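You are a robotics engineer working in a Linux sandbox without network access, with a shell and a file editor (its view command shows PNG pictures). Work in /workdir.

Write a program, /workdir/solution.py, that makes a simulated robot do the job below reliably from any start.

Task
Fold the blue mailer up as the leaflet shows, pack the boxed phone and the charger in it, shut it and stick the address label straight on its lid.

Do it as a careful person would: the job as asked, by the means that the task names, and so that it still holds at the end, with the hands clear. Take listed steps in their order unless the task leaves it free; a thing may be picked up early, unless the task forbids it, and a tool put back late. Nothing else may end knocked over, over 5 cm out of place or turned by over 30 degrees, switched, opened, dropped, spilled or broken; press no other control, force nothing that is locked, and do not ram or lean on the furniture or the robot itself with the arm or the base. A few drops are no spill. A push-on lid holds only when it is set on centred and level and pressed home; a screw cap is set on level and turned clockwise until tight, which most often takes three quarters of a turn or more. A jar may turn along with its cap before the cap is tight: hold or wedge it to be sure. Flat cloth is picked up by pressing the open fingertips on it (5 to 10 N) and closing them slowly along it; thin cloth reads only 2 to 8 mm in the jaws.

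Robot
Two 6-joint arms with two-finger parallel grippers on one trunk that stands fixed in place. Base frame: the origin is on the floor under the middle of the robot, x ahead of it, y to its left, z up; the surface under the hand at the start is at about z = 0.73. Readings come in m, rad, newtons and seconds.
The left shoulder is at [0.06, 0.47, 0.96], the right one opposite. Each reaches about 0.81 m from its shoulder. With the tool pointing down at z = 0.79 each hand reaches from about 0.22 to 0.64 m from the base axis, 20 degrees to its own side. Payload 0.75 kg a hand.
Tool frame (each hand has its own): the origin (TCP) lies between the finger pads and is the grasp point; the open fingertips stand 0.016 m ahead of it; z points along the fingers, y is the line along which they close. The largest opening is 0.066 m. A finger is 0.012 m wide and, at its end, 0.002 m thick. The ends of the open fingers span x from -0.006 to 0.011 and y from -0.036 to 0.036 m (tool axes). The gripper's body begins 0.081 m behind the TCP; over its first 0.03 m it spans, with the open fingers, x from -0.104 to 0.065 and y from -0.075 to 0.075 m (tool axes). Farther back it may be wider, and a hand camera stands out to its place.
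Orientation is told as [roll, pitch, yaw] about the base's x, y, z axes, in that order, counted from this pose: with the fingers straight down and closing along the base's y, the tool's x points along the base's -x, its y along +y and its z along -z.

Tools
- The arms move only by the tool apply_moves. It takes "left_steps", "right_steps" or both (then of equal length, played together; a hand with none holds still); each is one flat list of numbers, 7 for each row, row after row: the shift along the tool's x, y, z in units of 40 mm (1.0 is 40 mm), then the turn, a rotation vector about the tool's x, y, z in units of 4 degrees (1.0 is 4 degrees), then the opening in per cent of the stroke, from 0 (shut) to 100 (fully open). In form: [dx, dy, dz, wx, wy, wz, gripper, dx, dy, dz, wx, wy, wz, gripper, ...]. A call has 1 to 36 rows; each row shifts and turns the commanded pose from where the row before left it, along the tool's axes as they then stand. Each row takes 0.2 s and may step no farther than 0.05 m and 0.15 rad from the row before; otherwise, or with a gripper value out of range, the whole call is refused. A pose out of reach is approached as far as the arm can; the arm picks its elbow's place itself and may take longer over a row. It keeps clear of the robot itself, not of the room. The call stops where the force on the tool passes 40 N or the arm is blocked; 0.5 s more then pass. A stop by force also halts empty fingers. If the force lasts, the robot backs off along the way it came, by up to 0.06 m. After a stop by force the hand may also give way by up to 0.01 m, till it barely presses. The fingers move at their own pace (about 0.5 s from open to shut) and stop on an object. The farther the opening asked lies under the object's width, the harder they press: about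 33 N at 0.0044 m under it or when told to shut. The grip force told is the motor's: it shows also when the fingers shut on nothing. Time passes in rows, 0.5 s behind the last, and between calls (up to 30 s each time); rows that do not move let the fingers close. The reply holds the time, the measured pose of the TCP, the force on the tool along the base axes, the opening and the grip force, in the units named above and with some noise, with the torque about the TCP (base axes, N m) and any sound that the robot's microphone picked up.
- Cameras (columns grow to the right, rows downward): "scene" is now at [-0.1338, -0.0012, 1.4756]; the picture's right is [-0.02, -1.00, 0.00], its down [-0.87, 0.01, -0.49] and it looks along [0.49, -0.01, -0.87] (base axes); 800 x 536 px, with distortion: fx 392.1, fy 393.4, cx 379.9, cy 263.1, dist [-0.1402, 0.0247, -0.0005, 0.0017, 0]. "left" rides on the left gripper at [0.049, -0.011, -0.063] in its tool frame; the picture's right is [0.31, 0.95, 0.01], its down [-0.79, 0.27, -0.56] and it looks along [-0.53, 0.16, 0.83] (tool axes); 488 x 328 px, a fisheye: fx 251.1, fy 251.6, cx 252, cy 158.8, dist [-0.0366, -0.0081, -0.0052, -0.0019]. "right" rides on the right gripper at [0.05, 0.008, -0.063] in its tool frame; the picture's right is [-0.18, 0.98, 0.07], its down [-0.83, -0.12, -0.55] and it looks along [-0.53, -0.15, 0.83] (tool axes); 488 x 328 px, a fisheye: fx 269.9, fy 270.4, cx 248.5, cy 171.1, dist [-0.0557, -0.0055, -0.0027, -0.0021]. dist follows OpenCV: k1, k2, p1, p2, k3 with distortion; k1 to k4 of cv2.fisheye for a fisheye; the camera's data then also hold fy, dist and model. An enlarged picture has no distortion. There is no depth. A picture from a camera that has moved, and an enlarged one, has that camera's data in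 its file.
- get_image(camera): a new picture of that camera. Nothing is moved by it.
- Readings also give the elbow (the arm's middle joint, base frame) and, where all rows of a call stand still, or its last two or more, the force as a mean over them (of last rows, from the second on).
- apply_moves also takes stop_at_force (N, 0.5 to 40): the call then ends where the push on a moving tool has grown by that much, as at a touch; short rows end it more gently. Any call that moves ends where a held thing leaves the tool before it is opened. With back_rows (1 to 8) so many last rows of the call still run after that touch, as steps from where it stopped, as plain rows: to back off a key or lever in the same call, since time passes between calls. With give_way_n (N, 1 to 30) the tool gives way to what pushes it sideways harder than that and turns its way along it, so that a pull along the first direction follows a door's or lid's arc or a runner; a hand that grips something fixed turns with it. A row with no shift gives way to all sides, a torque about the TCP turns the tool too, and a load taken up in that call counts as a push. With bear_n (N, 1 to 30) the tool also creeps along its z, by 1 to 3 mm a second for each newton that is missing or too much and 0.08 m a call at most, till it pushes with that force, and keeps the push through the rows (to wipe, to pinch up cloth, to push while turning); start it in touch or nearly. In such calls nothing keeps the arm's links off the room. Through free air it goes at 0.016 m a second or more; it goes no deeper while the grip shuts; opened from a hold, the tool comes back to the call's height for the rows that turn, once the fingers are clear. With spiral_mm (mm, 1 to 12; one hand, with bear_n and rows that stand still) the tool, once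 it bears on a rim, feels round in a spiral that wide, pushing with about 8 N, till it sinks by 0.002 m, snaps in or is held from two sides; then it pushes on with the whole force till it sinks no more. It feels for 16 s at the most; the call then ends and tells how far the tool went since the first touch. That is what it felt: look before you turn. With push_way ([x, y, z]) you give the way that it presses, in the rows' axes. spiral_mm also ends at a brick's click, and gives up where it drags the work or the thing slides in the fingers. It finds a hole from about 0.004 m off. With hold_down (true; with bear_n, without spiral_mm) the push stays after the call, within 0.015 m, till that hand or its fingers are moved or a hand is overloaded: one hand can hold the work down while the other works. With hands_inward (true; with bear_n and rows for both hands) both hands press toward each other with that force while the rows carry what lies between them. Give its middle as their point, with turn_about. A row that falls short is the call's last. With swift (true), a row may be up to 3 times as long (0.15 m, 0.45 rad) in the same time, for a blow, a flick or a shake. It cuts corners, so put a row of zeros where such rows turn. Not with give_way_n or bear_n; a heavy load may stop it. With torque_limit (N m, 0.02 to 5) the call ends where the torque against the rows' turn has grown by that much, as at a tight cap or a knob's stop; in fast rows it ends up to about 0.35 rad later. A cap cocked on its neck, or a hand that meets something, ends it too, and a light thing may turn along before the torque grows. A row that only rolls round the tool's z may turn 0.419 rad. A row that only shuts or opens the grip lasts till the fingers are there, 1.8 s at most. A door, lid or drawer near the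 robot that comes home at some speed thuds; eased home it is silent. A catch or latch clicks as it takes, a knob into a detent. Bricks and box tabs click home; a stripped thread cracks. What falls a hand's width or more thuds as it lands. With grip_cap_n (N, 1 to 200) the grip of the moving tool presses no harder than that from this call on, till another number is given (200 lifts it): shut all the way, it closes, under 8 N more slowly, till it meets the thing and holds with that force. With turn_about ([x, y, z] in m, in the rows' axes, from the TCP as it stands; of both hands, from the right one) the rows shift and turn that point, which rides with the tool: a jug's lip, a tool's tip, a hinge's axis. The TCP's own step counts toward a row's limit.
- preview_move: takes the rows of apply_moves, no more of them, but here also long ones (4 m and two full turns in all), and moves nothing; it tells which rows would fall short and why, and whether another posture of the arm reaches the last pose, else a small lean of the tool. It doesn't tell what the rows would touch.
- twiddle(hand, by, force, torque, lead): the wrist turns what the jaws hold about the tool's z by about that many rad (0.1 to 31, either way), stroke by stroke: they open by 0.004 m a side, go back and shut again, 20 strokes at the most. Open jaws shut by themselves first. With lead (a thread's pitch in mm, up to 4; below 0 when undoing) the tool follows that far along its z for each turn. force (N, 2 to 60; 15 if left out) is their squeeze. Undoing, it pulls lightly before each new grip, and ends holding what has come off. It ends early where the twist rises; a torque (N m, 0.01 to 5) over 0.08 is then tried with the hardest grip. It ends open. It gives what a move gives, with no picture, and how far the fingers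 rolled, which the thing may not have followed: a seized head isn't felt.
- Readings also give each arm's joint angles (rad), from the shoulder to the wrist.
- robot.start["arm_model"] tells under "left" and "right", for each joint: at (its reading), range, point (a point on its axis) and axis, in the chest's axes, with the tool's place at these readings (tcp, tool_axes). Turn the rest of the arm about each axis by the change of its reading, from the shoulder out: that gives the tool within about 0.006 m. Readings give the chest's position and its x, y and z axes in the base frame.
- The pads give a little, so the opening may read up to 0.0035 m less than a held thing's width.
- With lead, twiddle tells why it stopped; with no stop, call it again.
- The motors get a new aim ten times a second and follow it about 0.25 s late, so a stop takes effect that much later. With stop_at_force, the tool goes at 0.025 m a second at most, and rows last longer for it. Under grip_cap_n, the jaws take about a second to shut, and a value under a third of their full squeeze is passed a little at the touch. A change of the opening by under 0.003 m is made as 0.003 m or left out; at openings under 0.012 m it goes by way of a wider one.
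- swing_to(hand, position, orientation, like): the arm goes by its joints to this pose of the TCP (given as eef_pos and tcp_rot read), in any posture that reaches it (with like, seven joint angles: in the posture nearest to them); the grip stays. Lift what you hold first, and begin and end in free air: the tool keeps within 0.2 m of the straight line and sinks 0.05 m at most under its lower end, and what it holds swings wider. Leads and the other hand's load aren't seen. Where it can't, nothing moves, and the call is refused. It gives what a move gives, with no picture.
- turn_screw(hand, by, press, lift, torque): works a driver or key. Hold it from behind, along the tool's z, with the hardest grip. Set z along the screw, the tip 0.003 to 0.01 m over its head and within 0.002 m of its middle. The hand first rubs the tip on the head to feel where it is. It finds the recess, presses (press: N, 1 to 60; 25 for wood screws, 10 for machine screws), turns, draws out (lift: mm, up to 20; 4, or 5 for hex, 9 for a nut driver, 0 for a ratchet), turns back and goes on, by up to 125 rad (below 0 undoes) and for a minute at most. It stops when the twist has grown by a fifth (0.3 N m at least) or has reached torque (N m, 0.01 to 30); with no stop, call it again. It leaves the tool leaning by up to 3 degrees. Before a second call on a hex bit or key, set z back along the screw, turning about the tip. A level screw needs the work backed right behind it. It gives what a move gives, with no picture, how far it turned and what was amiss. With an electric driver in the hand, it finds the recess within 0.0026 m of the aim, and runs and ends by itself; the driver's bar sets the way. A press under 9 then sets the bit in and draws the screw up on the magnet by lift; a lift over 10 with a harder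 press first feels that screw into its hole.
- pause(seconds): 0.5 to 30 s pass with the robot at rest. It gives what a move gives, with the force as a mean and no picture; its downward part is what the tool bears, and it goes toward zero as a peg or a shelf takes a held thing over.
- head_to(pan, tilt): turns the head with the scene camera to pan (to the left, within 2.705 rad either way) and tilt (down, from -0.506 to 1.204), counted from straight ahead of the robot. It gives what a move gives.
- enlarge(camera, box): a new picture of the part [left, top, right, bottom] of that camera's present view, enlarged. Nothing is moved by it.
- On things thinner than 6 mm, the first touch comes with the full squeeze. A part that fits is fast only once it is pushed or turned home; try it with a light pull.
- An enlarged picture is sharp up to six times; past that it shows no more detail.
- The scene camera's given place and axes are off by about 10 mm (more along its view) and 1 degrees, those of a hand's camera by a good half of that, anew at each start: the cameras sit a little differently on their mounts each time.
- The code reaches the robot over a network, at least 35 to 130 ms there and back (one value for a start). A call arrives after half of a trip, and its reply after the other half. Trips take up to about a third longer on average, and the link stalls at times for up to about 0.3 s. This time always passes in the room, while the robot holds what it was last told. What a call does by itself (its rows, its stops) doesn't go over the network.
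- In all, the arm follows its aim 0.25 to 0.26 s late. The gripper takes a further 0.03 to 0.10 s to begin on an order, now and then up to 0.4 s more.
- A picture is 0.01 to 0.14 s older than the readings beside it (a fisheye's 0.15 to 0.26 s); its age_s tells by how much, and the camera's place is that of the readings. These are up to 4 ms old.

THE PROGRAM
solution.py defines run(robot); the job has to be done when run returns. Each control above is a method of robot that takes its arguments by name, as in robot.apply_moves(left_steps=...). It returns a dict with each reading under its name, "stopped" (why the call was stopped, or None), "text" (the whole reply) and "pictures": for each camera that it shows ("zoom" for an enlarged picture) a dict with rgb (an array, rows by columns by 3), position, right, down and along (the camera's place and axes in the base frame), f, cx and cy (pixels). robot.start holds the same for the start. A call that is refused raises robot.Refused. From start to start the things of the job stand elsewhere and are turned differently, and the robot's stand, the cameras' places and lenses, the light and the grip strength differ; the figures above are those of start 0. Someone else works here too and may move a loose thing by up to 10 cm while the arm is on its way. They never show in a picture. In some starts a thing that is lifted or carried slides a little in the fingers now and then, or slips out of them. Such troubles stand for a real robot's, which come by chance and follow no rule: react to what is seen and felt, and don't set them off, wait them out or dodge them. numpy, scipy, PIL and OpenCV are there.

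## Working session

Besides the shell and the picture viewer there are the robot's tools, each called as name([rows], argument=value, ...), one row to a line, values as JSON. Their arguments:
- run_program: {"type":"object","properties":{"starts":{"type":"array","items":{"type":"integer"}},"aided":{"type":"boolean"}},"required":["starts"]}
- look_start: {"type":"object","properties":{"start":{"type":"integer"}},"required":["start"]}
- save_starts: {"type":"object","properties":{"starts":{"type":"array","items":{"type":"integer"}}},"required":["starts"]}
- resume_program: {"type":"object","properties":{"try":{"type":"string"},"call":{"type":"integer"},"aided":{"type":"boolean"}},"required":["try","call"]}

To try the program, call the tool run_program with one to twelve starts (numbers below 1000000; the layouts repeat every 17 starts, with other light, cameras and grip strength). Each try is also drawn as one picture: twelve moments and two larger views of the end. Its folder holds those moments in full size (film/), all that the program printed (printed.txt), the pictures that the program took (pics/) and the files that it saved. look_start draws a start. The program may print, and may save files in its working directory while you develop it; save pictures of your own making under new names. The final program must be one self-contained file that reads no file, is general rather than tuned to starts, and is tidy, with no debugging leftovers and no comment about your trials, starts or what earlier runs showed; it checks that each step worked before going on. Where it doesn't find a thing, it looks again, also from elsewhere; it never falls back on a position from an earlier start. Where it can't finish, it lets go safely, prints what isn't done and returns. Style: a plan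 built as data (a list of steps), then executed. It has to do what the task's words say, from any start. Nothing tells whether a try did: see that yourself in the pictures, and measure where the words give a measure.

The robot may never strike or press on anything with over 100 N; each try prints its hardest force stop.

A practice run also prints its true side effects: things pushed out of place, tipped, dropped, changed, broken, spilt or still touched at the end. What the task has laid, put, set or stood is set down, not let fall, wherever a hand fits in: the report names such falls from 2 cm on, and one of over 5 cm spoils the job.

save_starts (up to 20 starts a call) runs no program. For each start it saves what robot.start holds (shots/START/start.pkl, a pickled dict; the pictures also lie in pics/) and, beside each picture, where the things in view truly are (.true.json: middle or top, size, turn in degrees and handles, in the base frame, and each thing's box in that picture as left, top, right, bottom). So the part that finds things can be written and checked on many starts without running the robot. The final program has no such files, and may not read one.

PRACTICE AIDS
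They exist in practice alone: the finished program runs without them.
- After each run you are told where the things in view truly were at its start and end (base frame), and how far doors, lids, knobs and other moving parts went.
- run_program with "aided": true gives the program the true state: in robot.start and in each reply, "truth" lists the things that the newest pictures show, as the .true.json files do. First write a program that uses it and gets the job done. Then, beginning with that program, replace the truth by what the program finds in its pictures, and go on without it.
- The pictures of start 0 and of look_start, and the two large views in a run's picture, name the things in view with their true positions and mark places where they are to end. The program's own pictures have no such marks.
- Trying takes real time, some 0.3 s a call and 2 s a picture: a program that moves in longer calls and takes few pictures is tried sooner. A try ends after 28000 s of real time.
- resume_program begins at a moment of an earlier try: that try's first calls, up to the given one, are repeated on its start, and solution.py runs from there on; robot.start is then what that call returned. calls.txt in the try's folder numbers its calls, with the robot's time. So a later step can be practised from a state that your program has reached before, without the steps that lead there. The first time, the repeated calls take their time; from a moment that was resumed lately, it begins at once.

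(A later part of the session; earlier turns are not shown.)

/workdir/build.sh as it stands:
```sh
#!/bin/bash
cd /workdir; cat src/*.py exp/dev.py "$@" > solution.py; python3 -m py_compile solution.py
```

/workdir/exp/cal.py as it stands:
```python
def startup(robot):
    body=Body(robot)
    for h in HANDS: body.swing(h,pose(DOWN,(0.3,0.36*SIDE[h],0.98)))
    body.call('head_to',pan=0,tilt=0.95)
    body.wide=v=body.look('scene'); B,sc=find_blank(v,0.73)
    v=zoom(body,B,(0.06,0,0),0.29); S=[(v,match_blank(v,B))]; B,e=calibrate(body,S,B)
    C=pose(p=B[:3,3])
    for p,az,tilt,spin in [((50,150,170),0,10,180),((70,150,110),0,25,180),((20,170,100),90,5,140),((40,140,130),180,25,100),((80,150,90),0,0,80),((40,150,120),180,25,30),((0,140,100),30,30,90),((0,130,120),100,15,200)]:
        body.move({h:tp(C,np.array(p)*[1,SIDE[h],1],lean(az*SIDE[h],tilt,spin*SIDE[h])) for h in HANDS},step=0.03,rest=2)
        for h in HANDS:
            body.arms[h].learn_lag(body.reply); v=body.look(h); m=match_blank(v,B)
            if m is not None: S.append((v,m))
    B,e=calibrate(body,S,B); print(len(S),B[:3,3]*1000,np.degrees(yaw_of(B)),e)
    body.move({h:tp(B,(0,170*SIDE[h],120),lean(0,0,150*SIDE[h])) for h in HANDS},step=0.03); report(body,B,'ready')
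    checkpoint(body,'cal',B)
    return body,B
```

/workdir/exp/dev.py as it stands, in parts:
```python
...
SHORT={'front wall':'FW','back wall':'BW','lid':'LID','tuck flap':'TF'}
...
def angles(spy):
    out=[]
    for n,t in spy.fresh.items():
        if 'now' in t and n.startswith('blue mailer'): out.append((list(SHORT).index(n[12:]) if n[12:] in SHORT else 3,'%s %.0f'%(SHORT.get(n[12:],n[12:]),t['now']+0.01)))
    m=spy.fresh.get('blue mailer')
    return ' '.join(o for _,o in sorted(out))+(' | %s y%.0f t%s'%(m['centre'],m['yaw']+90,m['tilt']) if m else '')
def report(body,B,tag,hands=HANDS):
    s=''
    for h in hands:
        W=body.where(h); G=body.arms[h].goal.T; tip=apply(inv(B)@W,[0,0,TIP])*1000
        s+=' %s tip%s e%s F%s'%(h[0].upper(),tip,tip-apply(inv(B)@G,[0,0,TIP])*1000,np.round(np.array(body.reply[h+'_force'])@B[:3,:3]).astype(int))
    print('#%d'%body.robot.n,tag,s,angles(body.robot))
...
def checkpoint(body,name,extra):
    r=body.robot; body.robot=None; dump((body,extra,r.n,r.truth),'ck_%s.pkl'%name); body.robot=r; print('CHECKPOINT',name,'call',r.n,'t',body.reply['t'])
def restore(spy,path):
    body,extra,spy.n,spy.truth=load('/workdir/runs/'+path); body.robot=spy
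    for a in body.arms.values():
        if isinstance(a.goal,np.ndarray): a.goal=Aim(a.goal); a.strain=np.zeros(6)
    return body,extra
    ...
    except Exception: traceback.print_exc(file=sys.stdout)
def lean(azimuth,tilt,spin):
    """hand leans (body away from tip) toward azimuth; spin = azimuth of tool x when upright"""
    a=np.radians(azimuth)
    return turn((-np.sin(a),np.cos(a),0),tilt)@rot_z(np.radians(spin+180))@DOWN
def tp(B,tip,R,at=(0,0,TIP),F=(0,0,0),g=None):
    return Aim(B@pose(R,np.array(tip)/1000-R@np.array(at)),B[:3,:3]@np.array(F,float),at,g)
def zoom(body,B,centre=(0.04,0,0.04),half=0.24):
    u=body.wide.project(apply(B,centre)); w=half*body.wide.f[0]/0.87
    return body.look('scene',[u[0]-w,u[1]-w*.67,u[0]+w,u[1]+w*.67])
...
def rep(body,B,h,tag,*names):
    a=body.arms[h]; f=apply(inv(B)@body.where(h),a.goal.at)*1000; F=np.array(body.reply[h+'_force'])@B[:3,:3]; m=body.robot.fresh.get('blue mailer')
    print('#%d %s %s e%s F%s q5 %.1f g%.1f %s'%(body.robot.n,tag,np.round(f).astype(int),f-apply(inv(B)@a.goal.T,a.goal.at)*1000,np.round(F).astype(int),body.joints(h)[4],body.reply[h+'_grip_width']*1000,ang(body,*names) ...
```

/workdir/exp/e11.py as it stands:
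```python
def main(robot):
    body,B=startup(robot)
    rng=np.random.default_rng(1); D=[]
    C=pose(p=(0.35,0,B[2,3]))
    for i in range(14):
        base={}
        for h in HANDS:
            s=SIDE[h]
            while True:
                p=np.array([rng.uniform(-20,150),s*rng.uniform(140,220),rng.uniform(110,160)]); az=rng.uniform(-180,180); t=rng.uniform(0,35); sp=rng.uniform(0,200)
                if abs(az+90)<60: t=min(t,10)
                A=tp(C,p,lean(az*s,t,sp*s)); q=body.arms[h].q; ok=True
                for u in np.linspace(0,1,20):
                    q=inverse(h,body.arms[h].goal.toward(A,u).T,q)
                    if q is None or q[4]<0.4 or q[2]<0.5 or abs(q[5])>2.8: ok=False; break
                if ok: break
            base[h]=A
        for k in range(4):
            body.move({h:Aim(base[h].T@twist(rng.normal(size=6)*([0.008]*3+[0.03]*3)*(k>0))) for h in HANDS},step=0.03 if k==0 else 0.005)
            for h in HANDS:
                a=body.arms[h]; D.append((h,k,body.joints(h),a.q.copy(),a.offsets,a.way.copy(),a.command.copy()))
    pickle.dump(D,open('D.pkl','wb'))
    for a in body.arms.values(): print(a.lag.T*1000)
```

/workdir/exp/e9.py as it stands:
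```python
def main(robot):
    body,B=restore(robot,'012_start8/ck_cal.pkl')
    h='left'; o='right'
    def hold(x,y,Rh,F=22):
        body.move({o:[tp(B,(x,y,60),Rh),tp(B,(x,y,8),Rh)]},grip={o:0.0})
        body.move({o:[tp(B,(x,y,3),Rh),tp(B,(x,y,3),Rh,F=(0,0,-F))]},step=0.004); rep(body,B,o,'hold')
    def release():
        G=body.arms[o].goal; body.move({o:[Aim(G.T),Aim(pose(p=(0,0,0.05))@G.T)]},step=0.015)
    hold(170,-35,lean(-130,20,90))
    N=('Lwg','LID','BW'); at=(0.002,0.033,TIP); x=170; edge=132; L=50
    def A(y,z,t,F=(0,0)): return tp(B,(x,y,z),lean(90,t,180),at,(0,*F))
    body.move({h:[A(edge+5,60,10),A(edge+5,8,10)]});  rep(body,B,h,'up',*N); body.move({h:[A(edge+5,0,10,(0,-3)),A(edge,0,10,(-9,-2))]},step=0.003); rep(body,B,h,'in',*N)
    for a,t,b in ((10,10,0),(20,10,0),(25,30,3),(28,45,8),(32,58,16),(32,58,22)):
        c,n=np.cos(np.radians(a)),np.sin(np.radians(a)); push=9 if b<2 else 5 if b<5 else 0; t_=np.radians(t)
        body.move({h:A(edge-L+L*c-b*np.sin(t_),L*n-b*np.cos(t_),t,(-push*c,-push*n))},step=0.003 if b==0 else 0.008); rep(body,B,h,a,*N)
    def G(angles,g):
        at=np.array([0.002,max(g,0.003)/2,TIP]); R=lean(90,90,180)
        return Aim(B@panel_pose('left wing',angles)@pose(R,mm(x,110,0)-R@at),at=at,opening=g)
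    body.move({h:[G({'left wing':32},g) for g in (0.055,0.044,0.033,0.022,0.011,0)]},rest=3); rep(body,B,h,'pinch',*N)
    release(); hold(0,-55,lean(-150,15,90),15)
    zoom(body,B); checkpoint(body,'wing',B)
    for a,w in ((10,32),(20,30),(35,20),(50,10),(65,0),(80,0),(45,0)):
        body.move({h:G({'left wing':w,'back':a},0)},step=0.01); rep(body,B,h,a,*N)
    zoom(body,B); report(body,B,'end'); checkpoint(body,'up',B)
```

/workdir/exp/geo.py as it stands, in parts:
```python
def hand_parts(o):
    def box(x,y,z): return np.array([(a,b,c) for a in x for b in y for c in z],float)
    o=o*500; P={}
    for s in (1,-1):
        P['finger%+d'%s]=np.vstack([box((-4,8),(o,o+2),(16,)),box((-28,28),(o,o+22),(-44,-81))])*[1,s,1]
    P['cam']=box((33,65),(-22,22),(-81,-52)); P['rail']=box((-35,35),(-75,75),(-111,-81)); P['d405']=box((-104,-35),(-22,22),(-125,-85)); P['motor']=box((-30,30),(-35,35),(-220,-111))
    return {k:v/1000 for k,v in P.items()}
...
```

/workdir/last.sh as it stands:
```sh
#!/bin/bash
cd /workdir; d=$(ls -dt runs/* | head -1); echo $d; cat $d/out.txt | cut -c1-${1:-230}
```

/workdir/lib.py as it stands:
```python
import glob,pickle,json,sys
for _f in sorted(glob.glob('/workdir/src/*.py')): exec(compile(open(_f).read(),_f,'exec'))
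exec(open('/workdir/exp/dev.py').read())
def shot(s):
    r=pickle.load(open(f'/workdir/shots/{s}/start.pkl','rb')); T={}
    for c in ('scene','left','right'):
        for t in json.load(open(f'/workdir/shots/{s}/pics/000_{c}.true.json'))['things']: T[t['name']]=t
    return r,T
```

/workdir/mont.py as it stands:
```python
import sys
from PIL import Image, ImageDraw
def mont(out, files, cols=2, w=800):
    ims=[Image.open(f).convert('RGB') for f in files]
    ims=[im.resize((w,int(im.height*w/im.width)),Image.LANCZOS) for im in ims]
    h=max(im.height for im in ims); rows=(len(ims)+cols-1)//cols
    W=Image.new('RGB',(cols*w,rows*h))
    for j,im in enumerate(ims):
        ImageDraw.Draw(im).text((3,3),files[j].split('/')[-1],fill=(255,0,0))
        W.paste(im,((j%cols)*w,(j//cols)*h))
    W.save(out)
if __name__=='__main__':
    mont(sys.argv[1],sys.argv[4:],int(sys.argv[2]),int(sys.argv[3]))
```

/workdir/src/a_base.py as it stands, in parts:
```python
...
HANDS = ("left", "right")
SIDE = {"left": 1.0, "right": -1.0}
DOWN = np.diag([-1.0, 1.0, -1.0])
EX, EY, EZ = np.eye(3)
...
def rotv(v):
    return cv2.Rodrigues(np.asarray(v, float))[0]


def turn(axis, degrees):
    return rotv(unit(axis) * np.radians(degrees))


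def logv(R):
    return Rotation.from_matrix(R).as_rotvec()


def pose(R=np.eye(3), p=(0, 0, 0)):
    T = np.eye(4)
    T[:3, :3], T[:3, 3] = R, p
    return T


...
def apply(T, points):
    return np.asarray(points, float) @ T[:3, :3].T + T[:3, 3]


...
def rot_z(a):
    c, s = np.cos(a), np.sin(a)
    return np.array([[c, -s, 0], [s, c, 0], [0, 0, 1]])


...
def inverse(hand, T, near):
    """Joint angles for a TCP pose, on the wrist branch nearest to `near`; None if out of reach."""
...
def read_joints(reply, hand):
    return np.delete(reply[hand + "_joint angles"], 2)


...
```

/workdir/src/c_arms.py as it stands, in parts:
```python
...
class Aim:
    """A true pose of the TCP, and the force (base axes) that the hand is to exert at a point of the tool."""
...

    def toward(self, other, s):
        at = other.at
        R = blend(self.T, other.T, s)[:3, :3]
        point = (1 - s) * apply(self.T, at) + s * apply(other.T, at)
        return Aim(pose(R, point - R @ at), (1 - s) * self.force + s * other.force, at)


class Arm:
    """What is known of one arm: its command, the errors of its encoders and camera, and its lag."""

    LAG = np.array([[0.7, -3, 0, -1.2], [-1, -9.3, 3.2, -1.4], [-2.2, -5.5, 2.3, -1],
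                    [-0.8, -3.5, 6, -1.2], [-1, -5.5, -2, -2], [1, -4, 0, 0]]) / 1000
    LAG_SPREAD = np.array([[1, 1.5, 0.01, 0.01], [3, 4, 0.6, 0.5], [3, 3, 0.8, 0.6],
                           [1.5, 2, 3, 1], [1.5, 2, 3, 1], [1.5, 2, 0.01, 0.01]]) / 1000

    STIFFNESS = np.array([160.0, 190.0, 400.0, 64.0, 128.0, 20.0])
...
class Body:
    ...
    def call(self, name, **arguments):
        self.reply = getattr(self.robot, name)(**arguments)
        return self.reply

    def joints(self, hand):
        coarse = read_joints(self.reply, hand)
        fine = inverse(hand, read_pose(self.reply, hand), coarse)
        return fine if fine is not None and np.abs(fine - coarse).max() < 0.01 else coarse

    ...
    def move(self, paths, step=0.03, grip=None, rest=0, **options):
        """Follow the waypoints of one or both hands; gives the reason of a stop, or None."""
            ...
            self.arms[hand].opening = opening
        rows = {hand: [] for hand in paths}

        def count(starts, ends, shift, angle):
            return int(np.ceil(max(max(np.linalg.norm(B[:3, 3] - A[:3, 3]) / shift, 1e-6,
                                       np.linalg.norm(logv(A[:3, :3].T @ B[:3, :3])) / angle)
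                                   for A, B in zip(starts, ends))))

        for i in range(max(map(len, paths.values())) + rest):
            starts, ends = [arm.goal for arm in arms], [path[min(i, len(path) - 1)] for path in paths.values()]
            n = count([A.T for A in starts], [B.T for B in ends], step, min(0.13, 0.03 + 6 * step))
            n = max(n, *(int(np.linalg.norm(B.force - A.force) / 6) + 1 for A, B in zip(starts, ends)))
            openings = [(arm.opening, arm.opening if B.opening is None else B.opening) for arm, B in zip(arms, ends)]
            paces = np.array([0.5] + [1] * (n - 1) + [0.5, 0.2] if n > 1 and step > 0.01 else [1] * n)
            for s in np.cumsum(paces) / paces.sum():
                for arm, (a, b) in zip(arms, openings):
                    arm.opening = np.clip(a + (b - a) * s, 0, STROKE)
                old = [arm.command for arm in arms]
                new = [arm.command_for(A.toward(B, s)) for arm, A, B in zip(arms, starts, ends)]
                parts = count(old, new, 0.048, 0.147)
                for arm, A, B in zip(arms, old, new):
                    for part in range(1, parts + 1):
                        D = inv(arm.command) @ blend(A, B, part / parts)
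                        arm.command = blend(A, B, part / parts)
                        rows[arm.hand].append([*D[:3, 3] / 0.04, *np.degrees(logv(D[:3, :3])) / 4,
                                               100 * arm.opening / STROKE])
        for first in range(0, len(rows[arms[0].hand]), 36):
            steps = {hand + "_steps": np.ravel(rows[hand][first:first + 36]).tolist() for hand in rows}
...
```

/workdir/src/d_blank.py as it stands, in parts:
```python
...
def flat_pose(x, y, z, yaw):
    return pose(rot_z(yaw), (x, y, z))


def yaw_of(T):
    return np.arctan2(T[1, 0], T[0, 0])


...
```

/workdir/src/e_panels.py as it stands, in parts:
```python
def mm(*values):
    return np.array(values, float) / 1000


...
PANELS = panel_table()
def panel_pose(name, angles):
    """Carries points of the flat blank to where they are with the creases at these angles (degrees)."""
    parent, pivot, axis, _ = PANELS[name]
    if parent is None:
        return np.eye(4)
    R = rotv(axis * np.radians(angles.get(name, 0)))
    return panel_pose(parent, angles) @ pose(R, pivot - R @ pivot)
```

```bash
cd /workdir; python3 - <<'E'
s=open('exp/e9.py').read()
s=s.replace("body,B=restore(robot,'012_start8/ck_cal.pkl')","body,B=startup(robot)")
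s=s.replace("rep(body,B,h,'up',*N);","""rep(body,B,h,'up',*N)
    for i in range(3):
        a=body.arms[h]; print('   ',(body.joints(h)+a.offsets-a.q)*1000,(read_joints(body.reply,h)+a.offsets-a.q)*1000,a.way,body.reply['left_tcp_rot'],body.reply['left_eef_pos']); body.call('pause',seconds=0.5)
   """)
s=s.replace("((10,10,0),(20,10,0),(25,30,3),(28,45,8),(32,58,16),(32,58,22))","((10,10,0),(20,10,0),(22,25,0),(22,40,1),(24,45,4),(28,50,8),(32,58,16),(32,58,22))")
open('exp/e9.py','w').write(s)
E
./build.sh exp/cal.py exp/e9.py
```

```text
(no output)
```

run_program(starts=[8], aided=true)

```text
start 8: the program ran to its end; ended at 77 s after 58 calls; force stops 0; side effects: post box is still touched; picture: runs/018_start8/film.png
truly, at the start (base frame, m): blue mailer middle [0.338, 0.002, 0.728], turned -83.0 degrees; boxed phone middle [0.522, 0.42, 0.735], turned -39.0 degrees; blue mailer inside top [0.342, 0.002, 0.73], turned -83.0 degrees; charger middle [0.52, 0.267, 0.736], turned -76.0 degrees; address label middle [0.505, -0.302, 0.802], turned -90.0 degrees; blue mailer left inner wall middle [0.315, 0.188, 0.728], turned to -0.0 degrees (shut 90.0, open 0.0); blue mailer left wall top middle [0.319, 0.156, 0.728], turned to -0.0 degrees (shut 90.0, open 0.0); blue mailer left outer wall middle [0.323, 0.124, 0.728], turned to -0.0 degrees (shut 90.0, open 0.0); blue mailer left back ear middle [0.403, 0.123, 0.728], turned to 0.0 degrees (shut 90.0, open 0.0); blue mailer left lid wing middle [0.484, 0.124, 0.728], turned to 0.0 degrees (shut 90.0, open 0.0); blue mailer left front ear middle [0.245, 0.103, 0.728], turned to -0.0 degrees (shut 90.0, open 0.0); blue mailer back wall middle [0.418, 0.012, 0.728], turned to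 -0.0 degrees (shut 90.0, open 0.0); blue mailer right front ear middle [0.273, -0.12, 0.728], turned to -0.0 degrees (shut 90.0, open 0.0); blue mailer front wall middle [0.258, -0.008, 0.728], turned to 0.0 degrees (shut 90.0, open 0.0); blue mailer right outer wall middle [0.353, -0.12, 0.728], turned to -0.0 degrees (shut 90.0, open 0.0); blue mailer lid middle [0.497, 0.021, 0.728], turned to -0.0 degrees (shut 90.0, open 0.0)
truly, at the end (base frame, m): blue mailer middle [0.338, 0.002, 0.728], turned -83.0 degrees; boxed phone middle [0.522, 0.42, 0.735], turned -39.0 degrees; blue mailer inside top [0.342, 0.002, 0.73], turned -83.0 degrees; charger middle [0.522, 0.268, 0.736], turned -76.0 degrees; address label middle [0.505, -0.302, 0.802], turned -90.0 degrees; blue mailer right outer wall middle [0.353, -0.121, 0.728], turned to 0.0 degrees (shut 90.0, open 0.0); blue mailer left lid wing middle [0.484, 0.124, 0.73], turned to 3.2 degrees (shut 90.0, open 0.0); blue mailer right front ear middle [0.272, -0.12, 0.728], turned to 0.0 degrees (shut 90.0, open 0.0); blue mailer right wall top middle [0.357, -0.153, 0.728], turned to -0.0 degrees (shut 90.0, open 0.0); blue mailer front wall middle [0.257, -0.008, 0.728], turned to 0.0 degrees (shut 90.0, open 0.0); blue mailer right back ear middle [0.43, -0.1, 0.728], turned to 0.0 degrees (shut 90.0, open 0.0); blue mailer left back ear middle [0.403, 0.123, 0.728], turned to 0.0 degrees (shut 90.0, open 0.0); blue mailer back wall middle [0.418, 0.011, 0.728], turned to -0.0 degrees (shut 90.0, open 0.0); blue mailer right inner wall middle [0.361, -0.185, 0.728], turned to -0.0 degrees (shut 90.0, open 0.0); blue mailer lid middle [0.497, 0.021, 0.728], turned to -0.0 degrees (shut 90.0, open 0.0); blue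 mailer left outer wall middle [0.323, 0.124, 0.728], turned to -0.0 degrees (shut 90.0, open 0.0)
truly, parts that move: blue mailer left inner wall turns from 90 (shut) to 0 (open) degrees: -0 at the start, -0 to -0 on the way, -0 at the end; blue mailer left wall top turns from 90 (shut) to 0 (open) degrees: -0 at the start, -0 to -0 on the way, 0 at the end; blue mailer left outer wall turns from 90 (shut) to 0 (open) degrees: -0 at the start, -0 to -0 on the way, -0 at the end; blue mailer left back ear turns from 90 (shut) to 0 (open) degrees: 0 at the start, 0 to 0 on the way, 0 at the end; blue mailer left lid wing turns from 90 (shut) to 0 (open) degrees: 0 at the start, 0 to 17.3 on the way, 3.2 at the end; blue mailer left front ear turns from 90 (shut) to 0 (open) degrees: -0 at the start, -0 to -0 on the way, -0 at the end; blue mailer back wall turns from 90 (shut) to 0 (open) degrees: -0 at the start, -0 to -0 on the way, -0 at the end; blue mailer right front ear turns from 90 (shut) to 0 (open) degrees: -0 at the start, -0 to -0 on the way, 0 at the end
```

```bash
cd /workdir; ./last.sh 300
```

```text
runs/018_start8
17 [338.1   1.8 727. ] 6.734385053667078 0.15874050023392003
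#30 ready  L tip[  0.  170.4 120.3] e[0.  0.4 0.3] F[0 1 2] R tip[   0.5 -171.1  119.8] e[ 0.5 -1.1 -0.2] F[-3 -3  1] Lfe 0 Lbe 0 Low 0 Lwt 0 Liw 0 Lwg 0 Rfe 0 Rbe 0 Row 0 Rwt 0 Riw 0 | [0.338, 0.002, 0.728] y7 t0
CHECKPOINT cal call 30 t 33.0
#32 hold [170 -36   1] e[-0.3 -1.  -1.7] F[ 7  6 23] q5 0.8 g0.0  [0.338, 0.002, 0.728] y7 t0
#33 up [170 140   9] e[-0.1  2.5  0.6] F[0 0 2] q5 0.9 g65.9 0/0/0 [0.338, 0.002, 0.728] y7 t0
    [-3.2 -4.4  6.9 -0.3  1.5 -3.1] [-2.1 -3.9  5.9 -0.1  2.2 -4.8] [-1.   1.   0.9  1.  -1.  -1. ] [-0.15, 0.0, 0.127] [0.4947, 0.1335, 0.7555]
    [-3.2 -4.3  6.9 -0.3  1.3 -3.2] [-2.1 -3.9  5.9 -0.1  2.2 -4.8] [-1.   1.   0.9  1.  -1.  -1. ] [-0.15, 0.0, 0.127] [0.4947, 0.1335, 0.7554]
    [-3.2 -4.3  6.9 -0.3  1.3 -3.2] [-2.1 -3.9  5.9 -0.1  2.2 -4.8] [-1.   1.   0.9  1.  -1.  -1. ] [-0.15, 0.0, 0.127] [0.4947, 0.1335, 0.7554]
#37 in [166 130   0] e[-3.6 -1.8  0. ] F[-5 13  5] q5 0.9 g65.9 0/0/0 [0.338, 0.002, 0.728] y7 t0
#38 10 [166 130   7] e[-3.6 -1.7 -1.4] F[ 3  6 -3] q5 1.0 g65.9 8/0/0 [0.338, 0.002, 0.728] y7 t0
#39 20 [166 128  15] e[-3.6 -1.  -2.2] F[ 0  7 -4] q5 1.0 g65.9 17/0/0 [0.338, 0.002, 0.728] y7 t0
#40 22 [167 128  14] e[-3.4 -0.2 -4.9] F[ 6  1 -3] q5 0.8 g65.9 16/0/0 [0.338, 0.002, 0.728] y7 t0
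#41 22 [167 129  12] e[-3.5  1.2 -5.8] F[ 6  3 -3] q5 0.7 g65.9 14/0/0 [0.338, 0.002, 0.728] y7 t0
#42 24 [168 121  18] e[-2.5 -3.5  0.7] F[ 1 -1  2] q5 0.7 g65.9 3/0/0 [0.338, 0.002, 0.728] y7 t0
#43 28 [171 121  19] e[0.9 1.  0.5] F[1 0 1] q5 0.7 g65.9 3/0/0 [0.338, 0.002, 0.728] y7 t0
#44 32 [171 112  19] e[0.8 1.4 0.8] F[ 1 -1  1] q5 0.8 g65.9 3/0/0 [0.338, 0.002, 0.728] y7 t0
#45 32 [169 107  14] e[-0.7  1.3 -0.4] F[-5  3  2] q5 0.8 g65.9 3/0/0 [0.338, 0.002, 0.728] y7 t0
#46 pinch [171 104  21] e[ 1.  -2.7  6. ] F[-1 -1  8] q5 0.9 g0.0 3/0/0 [0.338, 0.002, 0.728] y7 t0
#49 hold [ -2 -58   1] e[-2.  -2.9 -2.2] F[ 1 -2 15] q5 0.5 g0.0  [0.338, 0.002, 0.728] y7 t0
CHECKPOINT wing call 50 t 67.1
#51 10 [166 106  34] e[ 0.2 -0.1 -1. ] F[ 5 -2 -4] q5 0.8 g0.0 3/0/0 [0.338, 0.002, 0.728] y7 t0
#52 20 [160 107  52] e[ 1.   0.2 -2.2] F[ 3 -2 -4] q5 0.8 g0.0 3/0/0 [0.338, 0.002, 0.728] y7 t0
#53 35 [145 110  76] e[ 0.6  1.2 -0.2] F[ 1 -2  2] q5 1.0 g0.0 3/0/0 [0.338, 0.002, 0.728] y7 t0
#54 50 [125 111  93] e[-0.3  1.1 -1.2] F[ 1 -1  2] q5 1.3 g0.0 3/?/0 [0.338, 0.002, 0.728] y7 t0
#55 65 [102 112 107] e[-1.3  1.5 -1.2] F[-3  1  4] q5 1.4 g0.0 3/?/0 [0.338, 0.002, 0.728] y7 t0
#56 80 [ 74 110 118] e[0.6 0.3 0.4] F[ 3 -3 -5] q5 1.4 g0.0 3/?/0 [0.338, 0.002, 0.728] y7 t0
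#57 45 [136 111  83] e[-0.   1.2 -1. ] F[-4  2  3] q5 1.4 g0.0 3/0/0 [0.338, 0.002, 0.728] y7 t0
#58 end  L tip[136.7 111.2  85.7] e[-0.   1.2 -1. ] F[-4  2  3] R tip[ -2.2 -57.9   0.8] e[-2.2 -2.9 -2.2] F[-1 -3 18] FW 0 BW 0 LID 0 Lbe 0 Low 0 Lwg 3 Rfe 0 Rbe 0 Row 0 Rwt 0 Riw 0 | [0.338, 0.002, 0.728] y7 t0
CHECKPOINT up call 58 t 77.3
```

```bash
cd /workdir; python3 - <<'E'
s=open('/workdir/src/c_arms.py').read()
old=s[s.index("    def toward(self, other, s):"):s.index("class Arm:")]
new='''    def toward(self, other, s, hand):
        mixed = (1 - s) * attitude(self.T, hand) + s * attitude(other.T, hand)
        R = rotv([*mixed[:2], 0]) @ rot_z(mixed[2]) @ DOWN
        point = (1 - s) * apply(self.T, other.at) + s * apply(other.T, other.at)
        return Aim(pose(R, point - R @ other.at), (1 - s) * self.force + s * other.force, other.at)


def attitude(T, hand):
    """The hand's lean (a level rotation vector) and its spin, counted within the range of the wrist."""
    axis = np.cross(-EZ, T[:3, 2])
    tilt = axis / (np.linalg.norm(axis) + 1e-12) * np.arccos(np.clip(-T[2, 2], -1, 1))
    middle = -0.87 * SIDE[hand]
    spin = yaw_of(rotv(-tilt) @ T[:3, :3] @ DOWN)
    return np.array([*tilt[:2], middle + (spin - middle + np.pi) % (2 * np.pi) - np.pi])


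'''
s=s.replace(old,new)
old=s[s.index("        def count(starts, ends, shift, angle):"):s.index("            openings = [")]
new='''        for i in range(max(map(len, paths.values())) + rest):
            starts, ends = [arm.goal for arm in arms], [path[min(i, len(path) - 1)] for path in paths.values()]
            n = 1 + int(max(max(np.linalg.norm(apply(B.T, B.at) - apply(A.T, B.at)) / step,
                                np.linalg.norm(attitude(B.T, hand) - attitude(A.T, hand)) / min(0.135, 0.03 + 8 * step),
                                np.linalg.norm(B.force - A.force) / 6) for hand, A, B in zip(paths, starts, ends)))
'''
s=s.replace(old,new).replace("A.toward(B, s))","A.toward(B, s, arm.hand))")
s=s.replace("parts = count(old, new, 0.048, 0.147)","""parts = 1 + int(max(max(np.linalg.norm(B[:3, 3] - A[:3, 3]) / 0.049,
                                        np.linalg.norm(logv(A[:3, :3].T @ B[:3, :3])) / 0.149)
                                    for A, B in zip(old, new)))""")
open('/workdir/src/c_arms.py','w').write(s)
s=open('/workdir/exp/dev.py').read()
old=s[s.index("def lean("):s.index("def tp(")]
s=s.replace(old,'')
s+='''LONG={'front':'front wall','back':'back wall','lid':'lid','flap':'tuck flap'}
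for _s in HANDS:
    for _a,_b in (('front ear','front ear'),('back ear','back ear'),('outer','outer wall'),('top','wall top'),('inner','inner wall'),('wing','lid wing')): LONG[_s+' '+_a]=_s+' '+_b
def true_box(job):
    f=job.body.robot.fresh; P=[]
    for n,l in LONG.items():
        t=f.get('blue mailer '+l)
        if t: job.angles[n]=t['now']
    for n in ('front','back','left outer','right outer'):
        t=f.get('blue mailer '+LONG[n])
        if t: P.append((PANELS[n][1],t['pivot']))
    m=f.get('blue mailer')
    if m:
        P.append((np.zeros(3),m['centre'])); yaw=np.radians(m['yaw']+90); a,b=map(np.array,zip(*P))
        x=least_squares(lambda x:np.r_[(apply(flat_pose(x[0],x[1],0,x[2]),a)-b)[:,:2].ravel(),(x[2]-yaw)*0.057],[0.3,0,yaw]).x
        job.box=flat_pose(x[0],x[1],job.box[2,3],x[2])
def note(job,h,tag,*names): rep(job.body,job.box,h,tag,*names)
def save(job,name): b=job.body; job.body=None; checkpoint(b,name,job); job.body=b
def resume(robot,path):
    body,job=restore(robot,path)
    if isinstance(job,np.ndarray): B=job; job=Job(body); job.box=B
    job.body=body; return job
'''
open('/workdir/exp/dev.py','w').write(s)
E
cat > src/g_job.py <<'E'


MIRROR = np.diag([1.0, -1.0, 1.0, 1.0])


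def lean(azimuth, tilt, spin):
    """Tool axes of a hand that leans by tilt toward azimuth; spin is where its camera's side points when upright."""
    a = np.radians(azimuth)
    return turn((-np.sin(a), np.cos(a), 0), tilt) @ rot_z(np.radians(spin + 180)) @ DOWN


class Job:
    def __init__(self, body):
        self.body = body
        self.box = None
        self.angles = {}

    def at(self, hand, tip, axes, opening=0, finger=0, force=(0, 0, 0), on=np.eye(4)):
        """An aim in the box's frame (mm), written for the left hand and mirrored for the right one."""
        point = mm(2, finger * opening / 2, 16)
        T = on @ pose(axes, mm(*tip) - axes @ point)
        force = on[:3, :3] @ force
        if hand == "right":
            T, point, force = MIRROR @ T @ MIRROR, point * [1, -1, 1], force * [1, -1, 1]
        return Aim(self.box @ T, self.box[:3, :3] @ force, point, opening / 1000)

    def go(self, hand, *aims, step=30, **options):
        return self.body.move({hand: list(aims)}, step=step / 1000, **options)

    def hold(self, hand, x, y, axes, force=22):
        self.go(hand, self.at(hand, (x, y, 60), axes), self.at(hand, (x, y, 8), axes))
        self.go(hand, self.at(hand, (x, y, 3), axes), self.at(hand, (x, y, 2), axes, force=(0, 0, -force)), step=4)

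    def let_go(self, hand, rise=50):
        T = self.body.arms[hand].goal.T
        self.go(hand, Aim(T), Aim(pose(p=mm(0, 0, rise)) @ T), step=20)

    def prise(self, hand, panel, edge, azimuth, spin, finger, top=42, push=12):
        """Drag a flat panel's edge up by friction, so that it stays a little raised."""
        out = np.array([np.cos(np.radians(azimuth)), np.sin(np.radians(azimuth)), 0])
        axes, edge = lean(azimuth, 7, spin), np.array([*edge, 0.0])

        def finger_at(point, force=(0, 0, 0)):
            return self.at(hand, point, axes, 66, finger, force)

        self.go(hand, finger_at(edge + 6 * out + 60 * EZ), finger_at(edge + 6 * out + 7 * EZ))
        path = [finger_at(edge + 5 * out, -4 * EZ), finger_at(edge - out, -push * out - 3 * EZ)]
        for angle in np.arange(0, top + 1, 6):
            T = panel_pose(panel, {panel: angle})
            point, radial = 1000 * apply(T, (edge - out) / 1000), T[:3, :3] @ out
            path.append(finger_at(point, -push * radial + T[:3, 2]))
        self.go(hand, *path, step=3)
        note(self,hand,'prised',SHORT[LONG[panel.replace('left',hand)]])
        self.go(hand, finger_at(point + 6 * out), finger_at(edge + 6 * out + 25 * EZ), step=10)
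E
cat > exp/e12.py <<'E'
def main(robot):
    job=resume(robot,'018_start8/ck_cal.pkl'); body=job.body
    h='left'; o='right'; N=('Lwg','LID','BW'); x=168
    job.hold(o,170,35,lean(130,20,270),26)
    job.prise(h,'left wing',(170,131.8),90,180,1); note(job,h,'free',*N); true_box(job)
    R=lean(90,45,180)
    job.go(h,job.at(h,(x,142,8),R,30,1),job.at(h,(x,136,2.5),R,30,1)); job.go(h,job.at(h,(x,122,2.5),R,30,1),step=6); note(job,h,'under',*N)
    def G(w,b=0,l=0,g=0,F=(0,0,0)): return job.at(h,(x,112,0 if g else 1.5),lean(90,90,180),g,1,F,panel_pose('left wing',{'left wing':w,'back':b,'lid':l}))
    job.go(h,G(45,g=30),G(45,g=15),G(45),step=6,rest=3); note(job,h,'pinch',*N)
    job.let_go(o); job.hold(o,10,55,lean(150,15,270),15)
    zoom(body,job.box); save(job,'wing')
    for a,w in ((15,45),(30,35),(45,20),(60,10),(75,0),(38,0)):
        job.go(h,G(w,a),step=10); note(job,h,a,*N)
    job.let_go(o); job.hold(o,35,175,lean(75,25,270),20)
    for a,w,l in ((55,0,0),(70,0,0),(85,0,0),(100,0,0),(115,0,-3),(130,-5,-8),(140,-10,-14),(150,-15,-20),(158,-18,-24)):
        job.go(h,G(w,a,l,F=(-4,0,0)),step=10); note(job,h,a,*N)
    zoom(body,job.box); body.call('pause',seconds=12)
    for a,w,l in ((140,-10,-14),(125,0,-5),(110,0,0),(92,0,0)):
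        job.go(h,G(w,a,l),step=15); note(job,h,a,*N)
    T=body.arms[h].goal.T; job.go(h,Aim(T,opening=0.04),rest=2); job.go(h,Aim(T@pose(p=(0,0,-0.05)))); job.let_go(o)
    zoom(body,job.box); report(body,job.box,'end'); save(job,'up')
E
./build.sh exp/e12.py
```

```text
(no output)
```

resume_program(try="018_start8", call=30, aided=true)

```text
start 8: the program ran to its end; ended at 113 s after 40 calls; force stops 0; side effects: none; picture: runs/019_start8/film.png
truly, at the start (base frame, m): blue mailer middle [0.338, 0.002, 0.728], turned -83.0 degrees; boxed phone middle [0.522, 0.42, 0.735], turned -39.0 degrees; blue mailer inside top [0.342, 0.002, 0.73], turned -83.0 degrees; charger middle [0.52, 0.267, 0.736], turned -76.0 degrees; address label middle [0.505, -0.302, 0.802], turned -90.0 degrees; blue mailer left inner wall middle [0.315, 0.188, 0.728], turned to -0.0 degrees (shut 90.0, open 0.0); blue mailer left wall top middle [0.319, 0.156, 0.728], turned to -0.0 degrees (shut 90.0, open 0.0); blue mailer left outer wall middle [0.323, 0.124, 0.728], turned to -0.0 degrees (shut 90.0, open 0.0); blue mailer left back ear middle [0.403, 0.123, 0.728], turned to 0.0 degrees (shut 90.0, open 0.0); blue mailer left lid wing middle [0.484, 0.124, 0.728], turned to 0.0 degrees (shut 90.0, open 0.0); blue mailer left front ear middle [0.245, 0.103, 0.728], turned to -0.0 degrees (shut 90.0, open 0.0); blue mailer back wall middle [0.418, 0.012, 0.728], turned to -0.0 degrees (shut 90.0, open 0.0); blue mailer right front ear middle [0.273, -0.12, 0.728], turned to -0.0 degrees (shut 90.0, open 0.0); blue mailer front wall middle [0.258, -0.008, 0.728], turned to 0.0 degrees (shut 90.0, open 0.0); blue mailer right outer wall middle [0.353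, -0.12, 0.728], turned to -0.0 degrees (shut 90.0, open 0.0); blue mailer lid middle [0.497, 0.021, 0.728], turned to -0.0 degrees (shut 90.0, open 0.0)
truly, at the end (base frame, m): blue mailer middle [0.341, 0.005, 0.729], turned -84.0 degrees; boxed phone middle [0.522, 0.42, 0.735], turned -39.0 degrees; blue mailer inside top [0.345, 0.005, 0.731], turned -84.0 degrees; charger middle [0.521, 0.266, 0.736], turned -76.0 degrees; address label middle [0.505, -0.302, 0.802], turned -90.0 degrees; blue mailer right inner wall middle [0.36, -0.182, 0.728], turned to 0.9 degrees (shut 90.0, open 0.0); blue mailer right wall top middle [0.357, -0.15, 0.728], turned to 1.0 degrees (shut 90.0, open 0.0); blue mailer right back ear middle [0.423, -0.1, 0.751], turned to 0.1 degrees (shut 90.0, open 0.0); blue mailer right outer wall middle [0.354, -0.118, 0.729], turned to -2.5 degrees (shut 90.0, open 0.0); blue mailer left lid wing middle [0.454, 0.121, 0.81], turned to 7.8 degrees (shut 90.0, open 0.0); blue mailer right lid wing middle [0.477, -0.085, 0.81], turned to 0.3 degrees (shut 90.0, open 0.0); blue mailer left back ear middle [0.4, 0.124, 0.749], turned to 0.0 degrees (shut 90.0, open 0.0); blue mailer right front ear middle [0.273, -0.115, 0.731], turned to 0.6 degrees (shut 90.0, open 0.0); blue mailer left inner wall middle [0.323, 0.192, 0.728], turned to 0.1 degrees (shut 90.0, open 0.0); blue mailer left wall top middle [0.326, 0.16, 0.728], turned to 0.1 degrees (shut 90.0, open 0.0); blue mailer left outer wall middle [0.329, 0.127, 0.728], turned to 0.6 degrees (shut 90.0, open 0.0)
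truly, parts that move: blue mailer left inner wall turns from 90 (shut) to 0 (open) degrees: -0 at the start, -0 to 0.1 on the way, 0.1 at the end; blue mailer left wall top turns from 90 (shut) to 0 (open) degrees: -0 at the start, -0 to 0.1 on the way, 0.1 at the end; blue mailer left outer wall turns from 90 (shut) to 0 (open) degrees: -0 at the start, -0 to 0.8 on the way, 0.6 at the end; blue mailer left back ear turns from 90 (shut) to 0 (open) degrees: 0 at the start, 0 to 0 on the way, 0 at the end; blue mailer left lid wing turns from 90 (shut) to 0 (open) degrees: 0 at the start, -6.1 to 44.4 on the way, 7.8 at the end; blue mailer left front ear turns from 90 (shut) to 0 (open) degrees: -0 at the start, -0 to -0 on the way, -0 at the end; blue mailer back wall turns from 90 (shut) to 0 (open) degrees: -0 at the start, -0 to 67.2 on the way, 35.5 at the end; blue mailer right front ear turns from 90 (shut) to 0 (open) degrees: -0 at the start, -0 to 0.6 on the way, 0.6 at the end
```

```bash
cd /workdir; ./last.sh 300; d=$(ls -dt runs/* | head -1); python3 mont.py pics/a.png 3 520 $d/pics/*zoom.png
```

```text
runs/019_start8
#34 prised [167 121  27] e[-2.7  1.9 -6.5] F[-7 16  6] q5 1.1 g65.9 32 [0.338, 0.002, 0.728] y7 t0
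#35 free [172 137  25] e[ 1.5 -0.6  0.4] F[ 7 -5 -3] q5 1.0 g65.9 11/0/0 [0.338, 0.002, 0.728] y7 t0
#37 under [169 124   2] e[ 0.7  2.2 -0.6] F[-4  5  4] q5 0.7 g31.0 11/0/0 [0.338, 0.002, 0.728] y7 t0
#38 pinch [170 103  23] e[ 1.9 -0.6  0.4] F[ 5 -6  0] q5 0.7 g1.8 44/0/0 [0.338, 0.001, 0.728] y7 t0
CHECKPOINT wing call 42 t 62.9
#43 15 [160 104  48] e[ 1.1  1.  -4.6] F[ 5 -5 -6] q5 0.5 g1.8 44/3/11 [0.337, 0.001, 0.728] y7 t0
#44 30 [145 108  68] e[ 1.4  1.8 -6.7] F[ 6 -3 -5] q5 0.7 g1.8 35/8/22 [0.337, 0.002, 0.728] y8 t0
#45 45 [129 113  86] e[ 1.9  2.6 -4.9] F[ 2 -1 -1] q5 1.1 g1.8 20/8/37 [0.336, 0.002, 0.728] y8 t0
#46 60 [107 114 102] e[ 1.9  2.2 -2.8] F[ 3 -1  2] q5 1.3 g1.8 10/7/53 [0.336, 0.002, 0.728] y8 t0
#47 75 [ 85 114 112] e[ 3.5  2.3 -1.7] F[-1  2  4] q5 1.4 g1.8 0/7/67 [0.336, 0.001, 0.728] y8 t0
#48 38 [144 113  72] e[ 0.4  1.2 -1. ] F[-6  5  6] q5 1.4 g1.8 0/3/36 [0.337, 0.001, 0.728] y7 t0
#52 55 [122 113  94] e[ 3.8  1.  -3. ] F[ 6 -1 -3] q5 1.4 g1.8 0/5/? [0.337, 0.001, 0.728] y7 t0
#53 70 [ 95 113 109] e[ 4.1  1.3 -1.9] F[ 6 -1 -1] q5 1.4 g1.8 0/7/? [0.337, 0.001, 0.729] y8 t0
#54 85 [ 66 113 117] e[ 4.8  1.3 -0.4] F[ 4 -2 -1] q5 1.4 g1.8 1/8/? [0.337, 0.001, 0.729] y8 t1
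   TEXT 55 left hand out of reach, approached as far as the arm can: row 4 (row 4: joint 6 at its end (1 is at the shoulder); short by 0.007 m and 0.052 rad)
#55 100 [ 43 113 118] e[11.3  1.4  2. ] F[ 5 -2  0] q5 1.5 g1.8 0/8/? [0.337, 0.001, 0.73] y8 t1
   TEXT 56 left hand out of reach, approached as far as the arm can: row 1 (row 1: joint 6 at its end (1 is at the shoulder); short by 0.021 m and 0.035 rad)
#56 115 [ 42 113 118] e[36.8  1.5  9.8] F[ 5 -2  0] q5 1.5 g1.8 0/8/? [0.337, 0.001, 0.73] y8 t1
   TEXT 57 left hand out of reach, approached as far as the arm can: row 1 (row 1: joint 6 at its end (1 is at the shoulder); short by 0.008 m and 0.07 rad)
#57 130 [ 41 113 118] e[55.4  1.5 21.3] F[ 3 -1  1] q5 1.5 g1.8 -0/7/? [0.337, 0.001, 0.73] y8 t1
   TEXT 58 left hand out of reach, approached as far as the arm can: row 2 (row 2: joint 6 at its end (1 is at the shoulder); short by 0.006 m and 0.052 rad)
#58 140 [ 43 112 118] e[65.9  0.4 29.4] F[-3  3 -2] q5 1.4 g1.8 -3/10/? [0.337, 0.001, 0.728] y8 t0
   TEXT 59 left hand out of reach, approached as far as the arm can: row 2 (row 2: joint 6 at its end (1 is at the shoulder); short by 0.007 m and 0.052 rad)
#59 150 [ 42 111 120] e[72.7  0.1 39.5] F[-3  8 -1] q5 1.4 g1.8 -5/11/? [0.337, 0.001, 0.729] y8 t0
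   TEXT 60 left hand out of reach, approached as far as the arm can: row 1 (row 1: joint 6 at its end (1 is at the shoulder); short by 0.004 m and 0.017 rad)
#60 158 [ 41 111 120] e[77.6  0.1 48.9] F[-2 10  1] q5 1.4 g1.8 -6/11/? [0.337, 0.001, 0.729] y8 t1
#63 140 [ 48 113 126] e[71.5  1.1 37.4] F[ 3 -4 -4] q5 1.5 g1.8 1/6/? [0.337, 0.0, 0.738] y7 t1
#64 125 [ 57 114 123] e[67.9  1.9 23. ] F[ 4 -8 -9] q5 1.5 g1.8 9/5/? [0.337, 0.0, 0.736] y7 t1
#65 110 [ 84 110 132] e[72.1 -1.6 21.5] F[-6 -9 -4] q5 1.4 g1.8 8/7/? [0.341, 0.0, 0.747] y6 t1
#66 92 [113 112 126] e[65.2 -0.1  7.7] F[-8 -9 -4] q5 1.4 g1.8 7/2/? [0.342, 0.003, 0.749] y6 t0
   TEXT 67 left hand out of reach, approached as far as the arm can: row 1 (row 1: the arm can't take that pose from this posture; short by 0.0 m and 0.052 rad)
#70 end  L tip[125.3 177.1 121.4] e[78.  15.1  1.5] F[ 3 -1 -4] R tip[  35.1 -177.4   49.7] e[ 0.2 -0.6 -1.5] F[ 4  1 -3] Lbe 0 Low 1 Lwt 0 Liw 0 Lwg 8 Rfe 1 Rbe 0 Row -2 Rwt 1 Riw 1 Rwg 0 | [0.341, 0.005, 0.729] y6 t1
CHECKPOINT up call 70 t 113.0
```

View /workdir/pics/a.png

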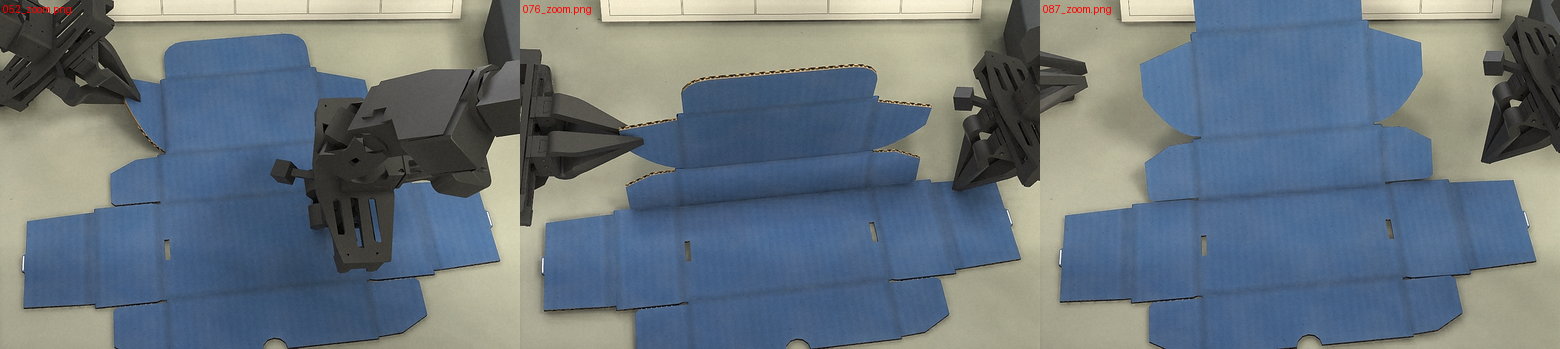

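```bash
cd /workdir
cat > t1.py <<'E'
exec(open('lib.py').read()); exec(open('exp/geo.py').read())
job=Job(None)
for bx in ((0.345,0,0),(0.345,0.06,-15),(0.36,-0.05,10)):
  job.box=flat_pose(bx[0],bx[1],0.727,np.radians(bx[2]))
  for spin,skew in ((180,0),(180,30),(0,0),(0,20),(0,35)):
    q=np.array([0.7,0.5,1.5,0.5,1,0.8 if spin else -2]); out=[]
    for w,a,l in ((50,0,0),(45,15,0),(35,30,0),(20,45,0),(10,60,0),(0,75,0),(0,90,0),(0,110,0),(-5,130,-8),(-10,145,-16),(-10,160,-24)):
        A=job.at('left',(168,112,1.5),lean(90-skew,90,spin-skew),0,1,on=panel_pose('left wing',{'left wing':w,'back':a,'lid':l}))
        q=inverse('left',A.T,q); P=apply(A.T,np.vstack([v for k,v in hand_parts(0).items() if 'fin' not in k]))
        out.append((q[3],q[4],q[5],(P[:,2].min()-0.727)*1000,P[:,0].min()*1000))
    o=np.array(out); print(bx,spin,skew,'q4',o[:,0].max().round(1),'q5',o[:,1].min().round(1),o[:,1].max().round(1),'q6',o[[0,6,-1],2],'z',o[[0,4,6,8,10],3],'x',o[:,4].min().round())
E
python3 t1.py
```

```text
(0.345, 0, 0) 180 0 q4 2.1 q5 0.6 1.5 q6 [-0.2 -2.8 -3.8] z [50.6 45.5 55.  33.8  1.5] x 224.0Traceback (most recent call last):
  File "/workdir/t1.py", line 10, in <module>
    out.append((q[3],q[4],q[5],(P[:,2].min()-0.727)*1000,P[:,0].min()*1000))
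                ~^^^
TypeError: 'NoneType' object is not subscriptable
```

```bash
cd /workdir; sed -i "s/        q=inverse('left',A.T,q); P/        q2=inverse('left',A.T,q); q=q if q2 is None else q2; print('x' if q2 is None else '',end=''); P/; s/((180,0),(180,30),(0,0),(0,20),(0,35))/((180,0),(180,-20),(0,0),(0,12))/" t1.py; python3 t1.py
```

```text
(0.345, 0, 0) 180 0 q4 2.1 q5 0.6 1.5 q6 [-0.2 -2.8 -3.8] z [50.6 45.5 55.  33.8  1.5] x 224.0
(0.345, 0, 0) 180 -20 q4 2.7 q5 0.3 1.8 q6 [-0.7 -2.9 -3.7] z [ 37.5  13.   11.   -2.6 -25.9] x 257.0
(0.345, 0, 0) 0 0 q4 2.1 q5 0.6 1.5 q6 [-3.3 -5.9 -6.9] z [ 50.6  11.1  12.    0.  -11.2] x 240.0
(0.345, 0, 0) 0 12 q4 2.1 q5 0.8 1.2 q6 [-3.2 -5.8 -7. ] z [43.7 33.  35.3 20.7  7.5] x 224.0
(0.345, 0.06, -15) 180 0 q4 1.6 q5 0.9 1.6 q6 [-0.2 -2.6 -3.6] z [50.6 45.5 55.  33.8  1.5] x 284.0
(0.345, 0.06, -15) 180 -20 q4 2.1 q5 0.6 1.9 q6 [-0.6 -2.6 -3.5] z [ 37.5  13.   11.   -2.6 -25.9] x 324.0
(0.345, 0.06, -15) 0 0 q4 1.6 q5 0.9 1.6 q6 [-3.4 -5.7 -6.8] z [ 50.6  11.1  12.    0.  -11.2] x 301.0
(0.345, 0.06, -15) 0 12 q4 1.5 q5 1.1 1.5 q6 [-3.2 -5.6 -6.8] z [43.7 33.  35.3 20.7  7.5] x 284.0
(0.36, -0.05, 10) 180 0 q4 2.4 q5 0.4 1.4 q6 [-0.1 -2.9 -3.8] z [50.6 45.5 55.  33.8  1.5] x 202.0
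(0.36, -0.05, 10) 180 -20 q4 3.1 q5 0.2 1.8 q6 [-0.8 -3.  -3.8] z [ 37.5  13.   11.   -2.6 -25.9] x 231.0
(0.36, -0.05, 10) 0 0 q4 2.4 q5 0.4 1.4 q6 [-3.2 -6.  -7. ] z [ 50.6  11.1  12.    0.  -11.2] x 217.0
(0.36, -0.05, 10) 0 12 q4 2.6 q5 0.6 1.2 q6 [-3.1 -5.9 -7. ] z [43.7 33.  35.3 20.7  7.5] x 199.0
```

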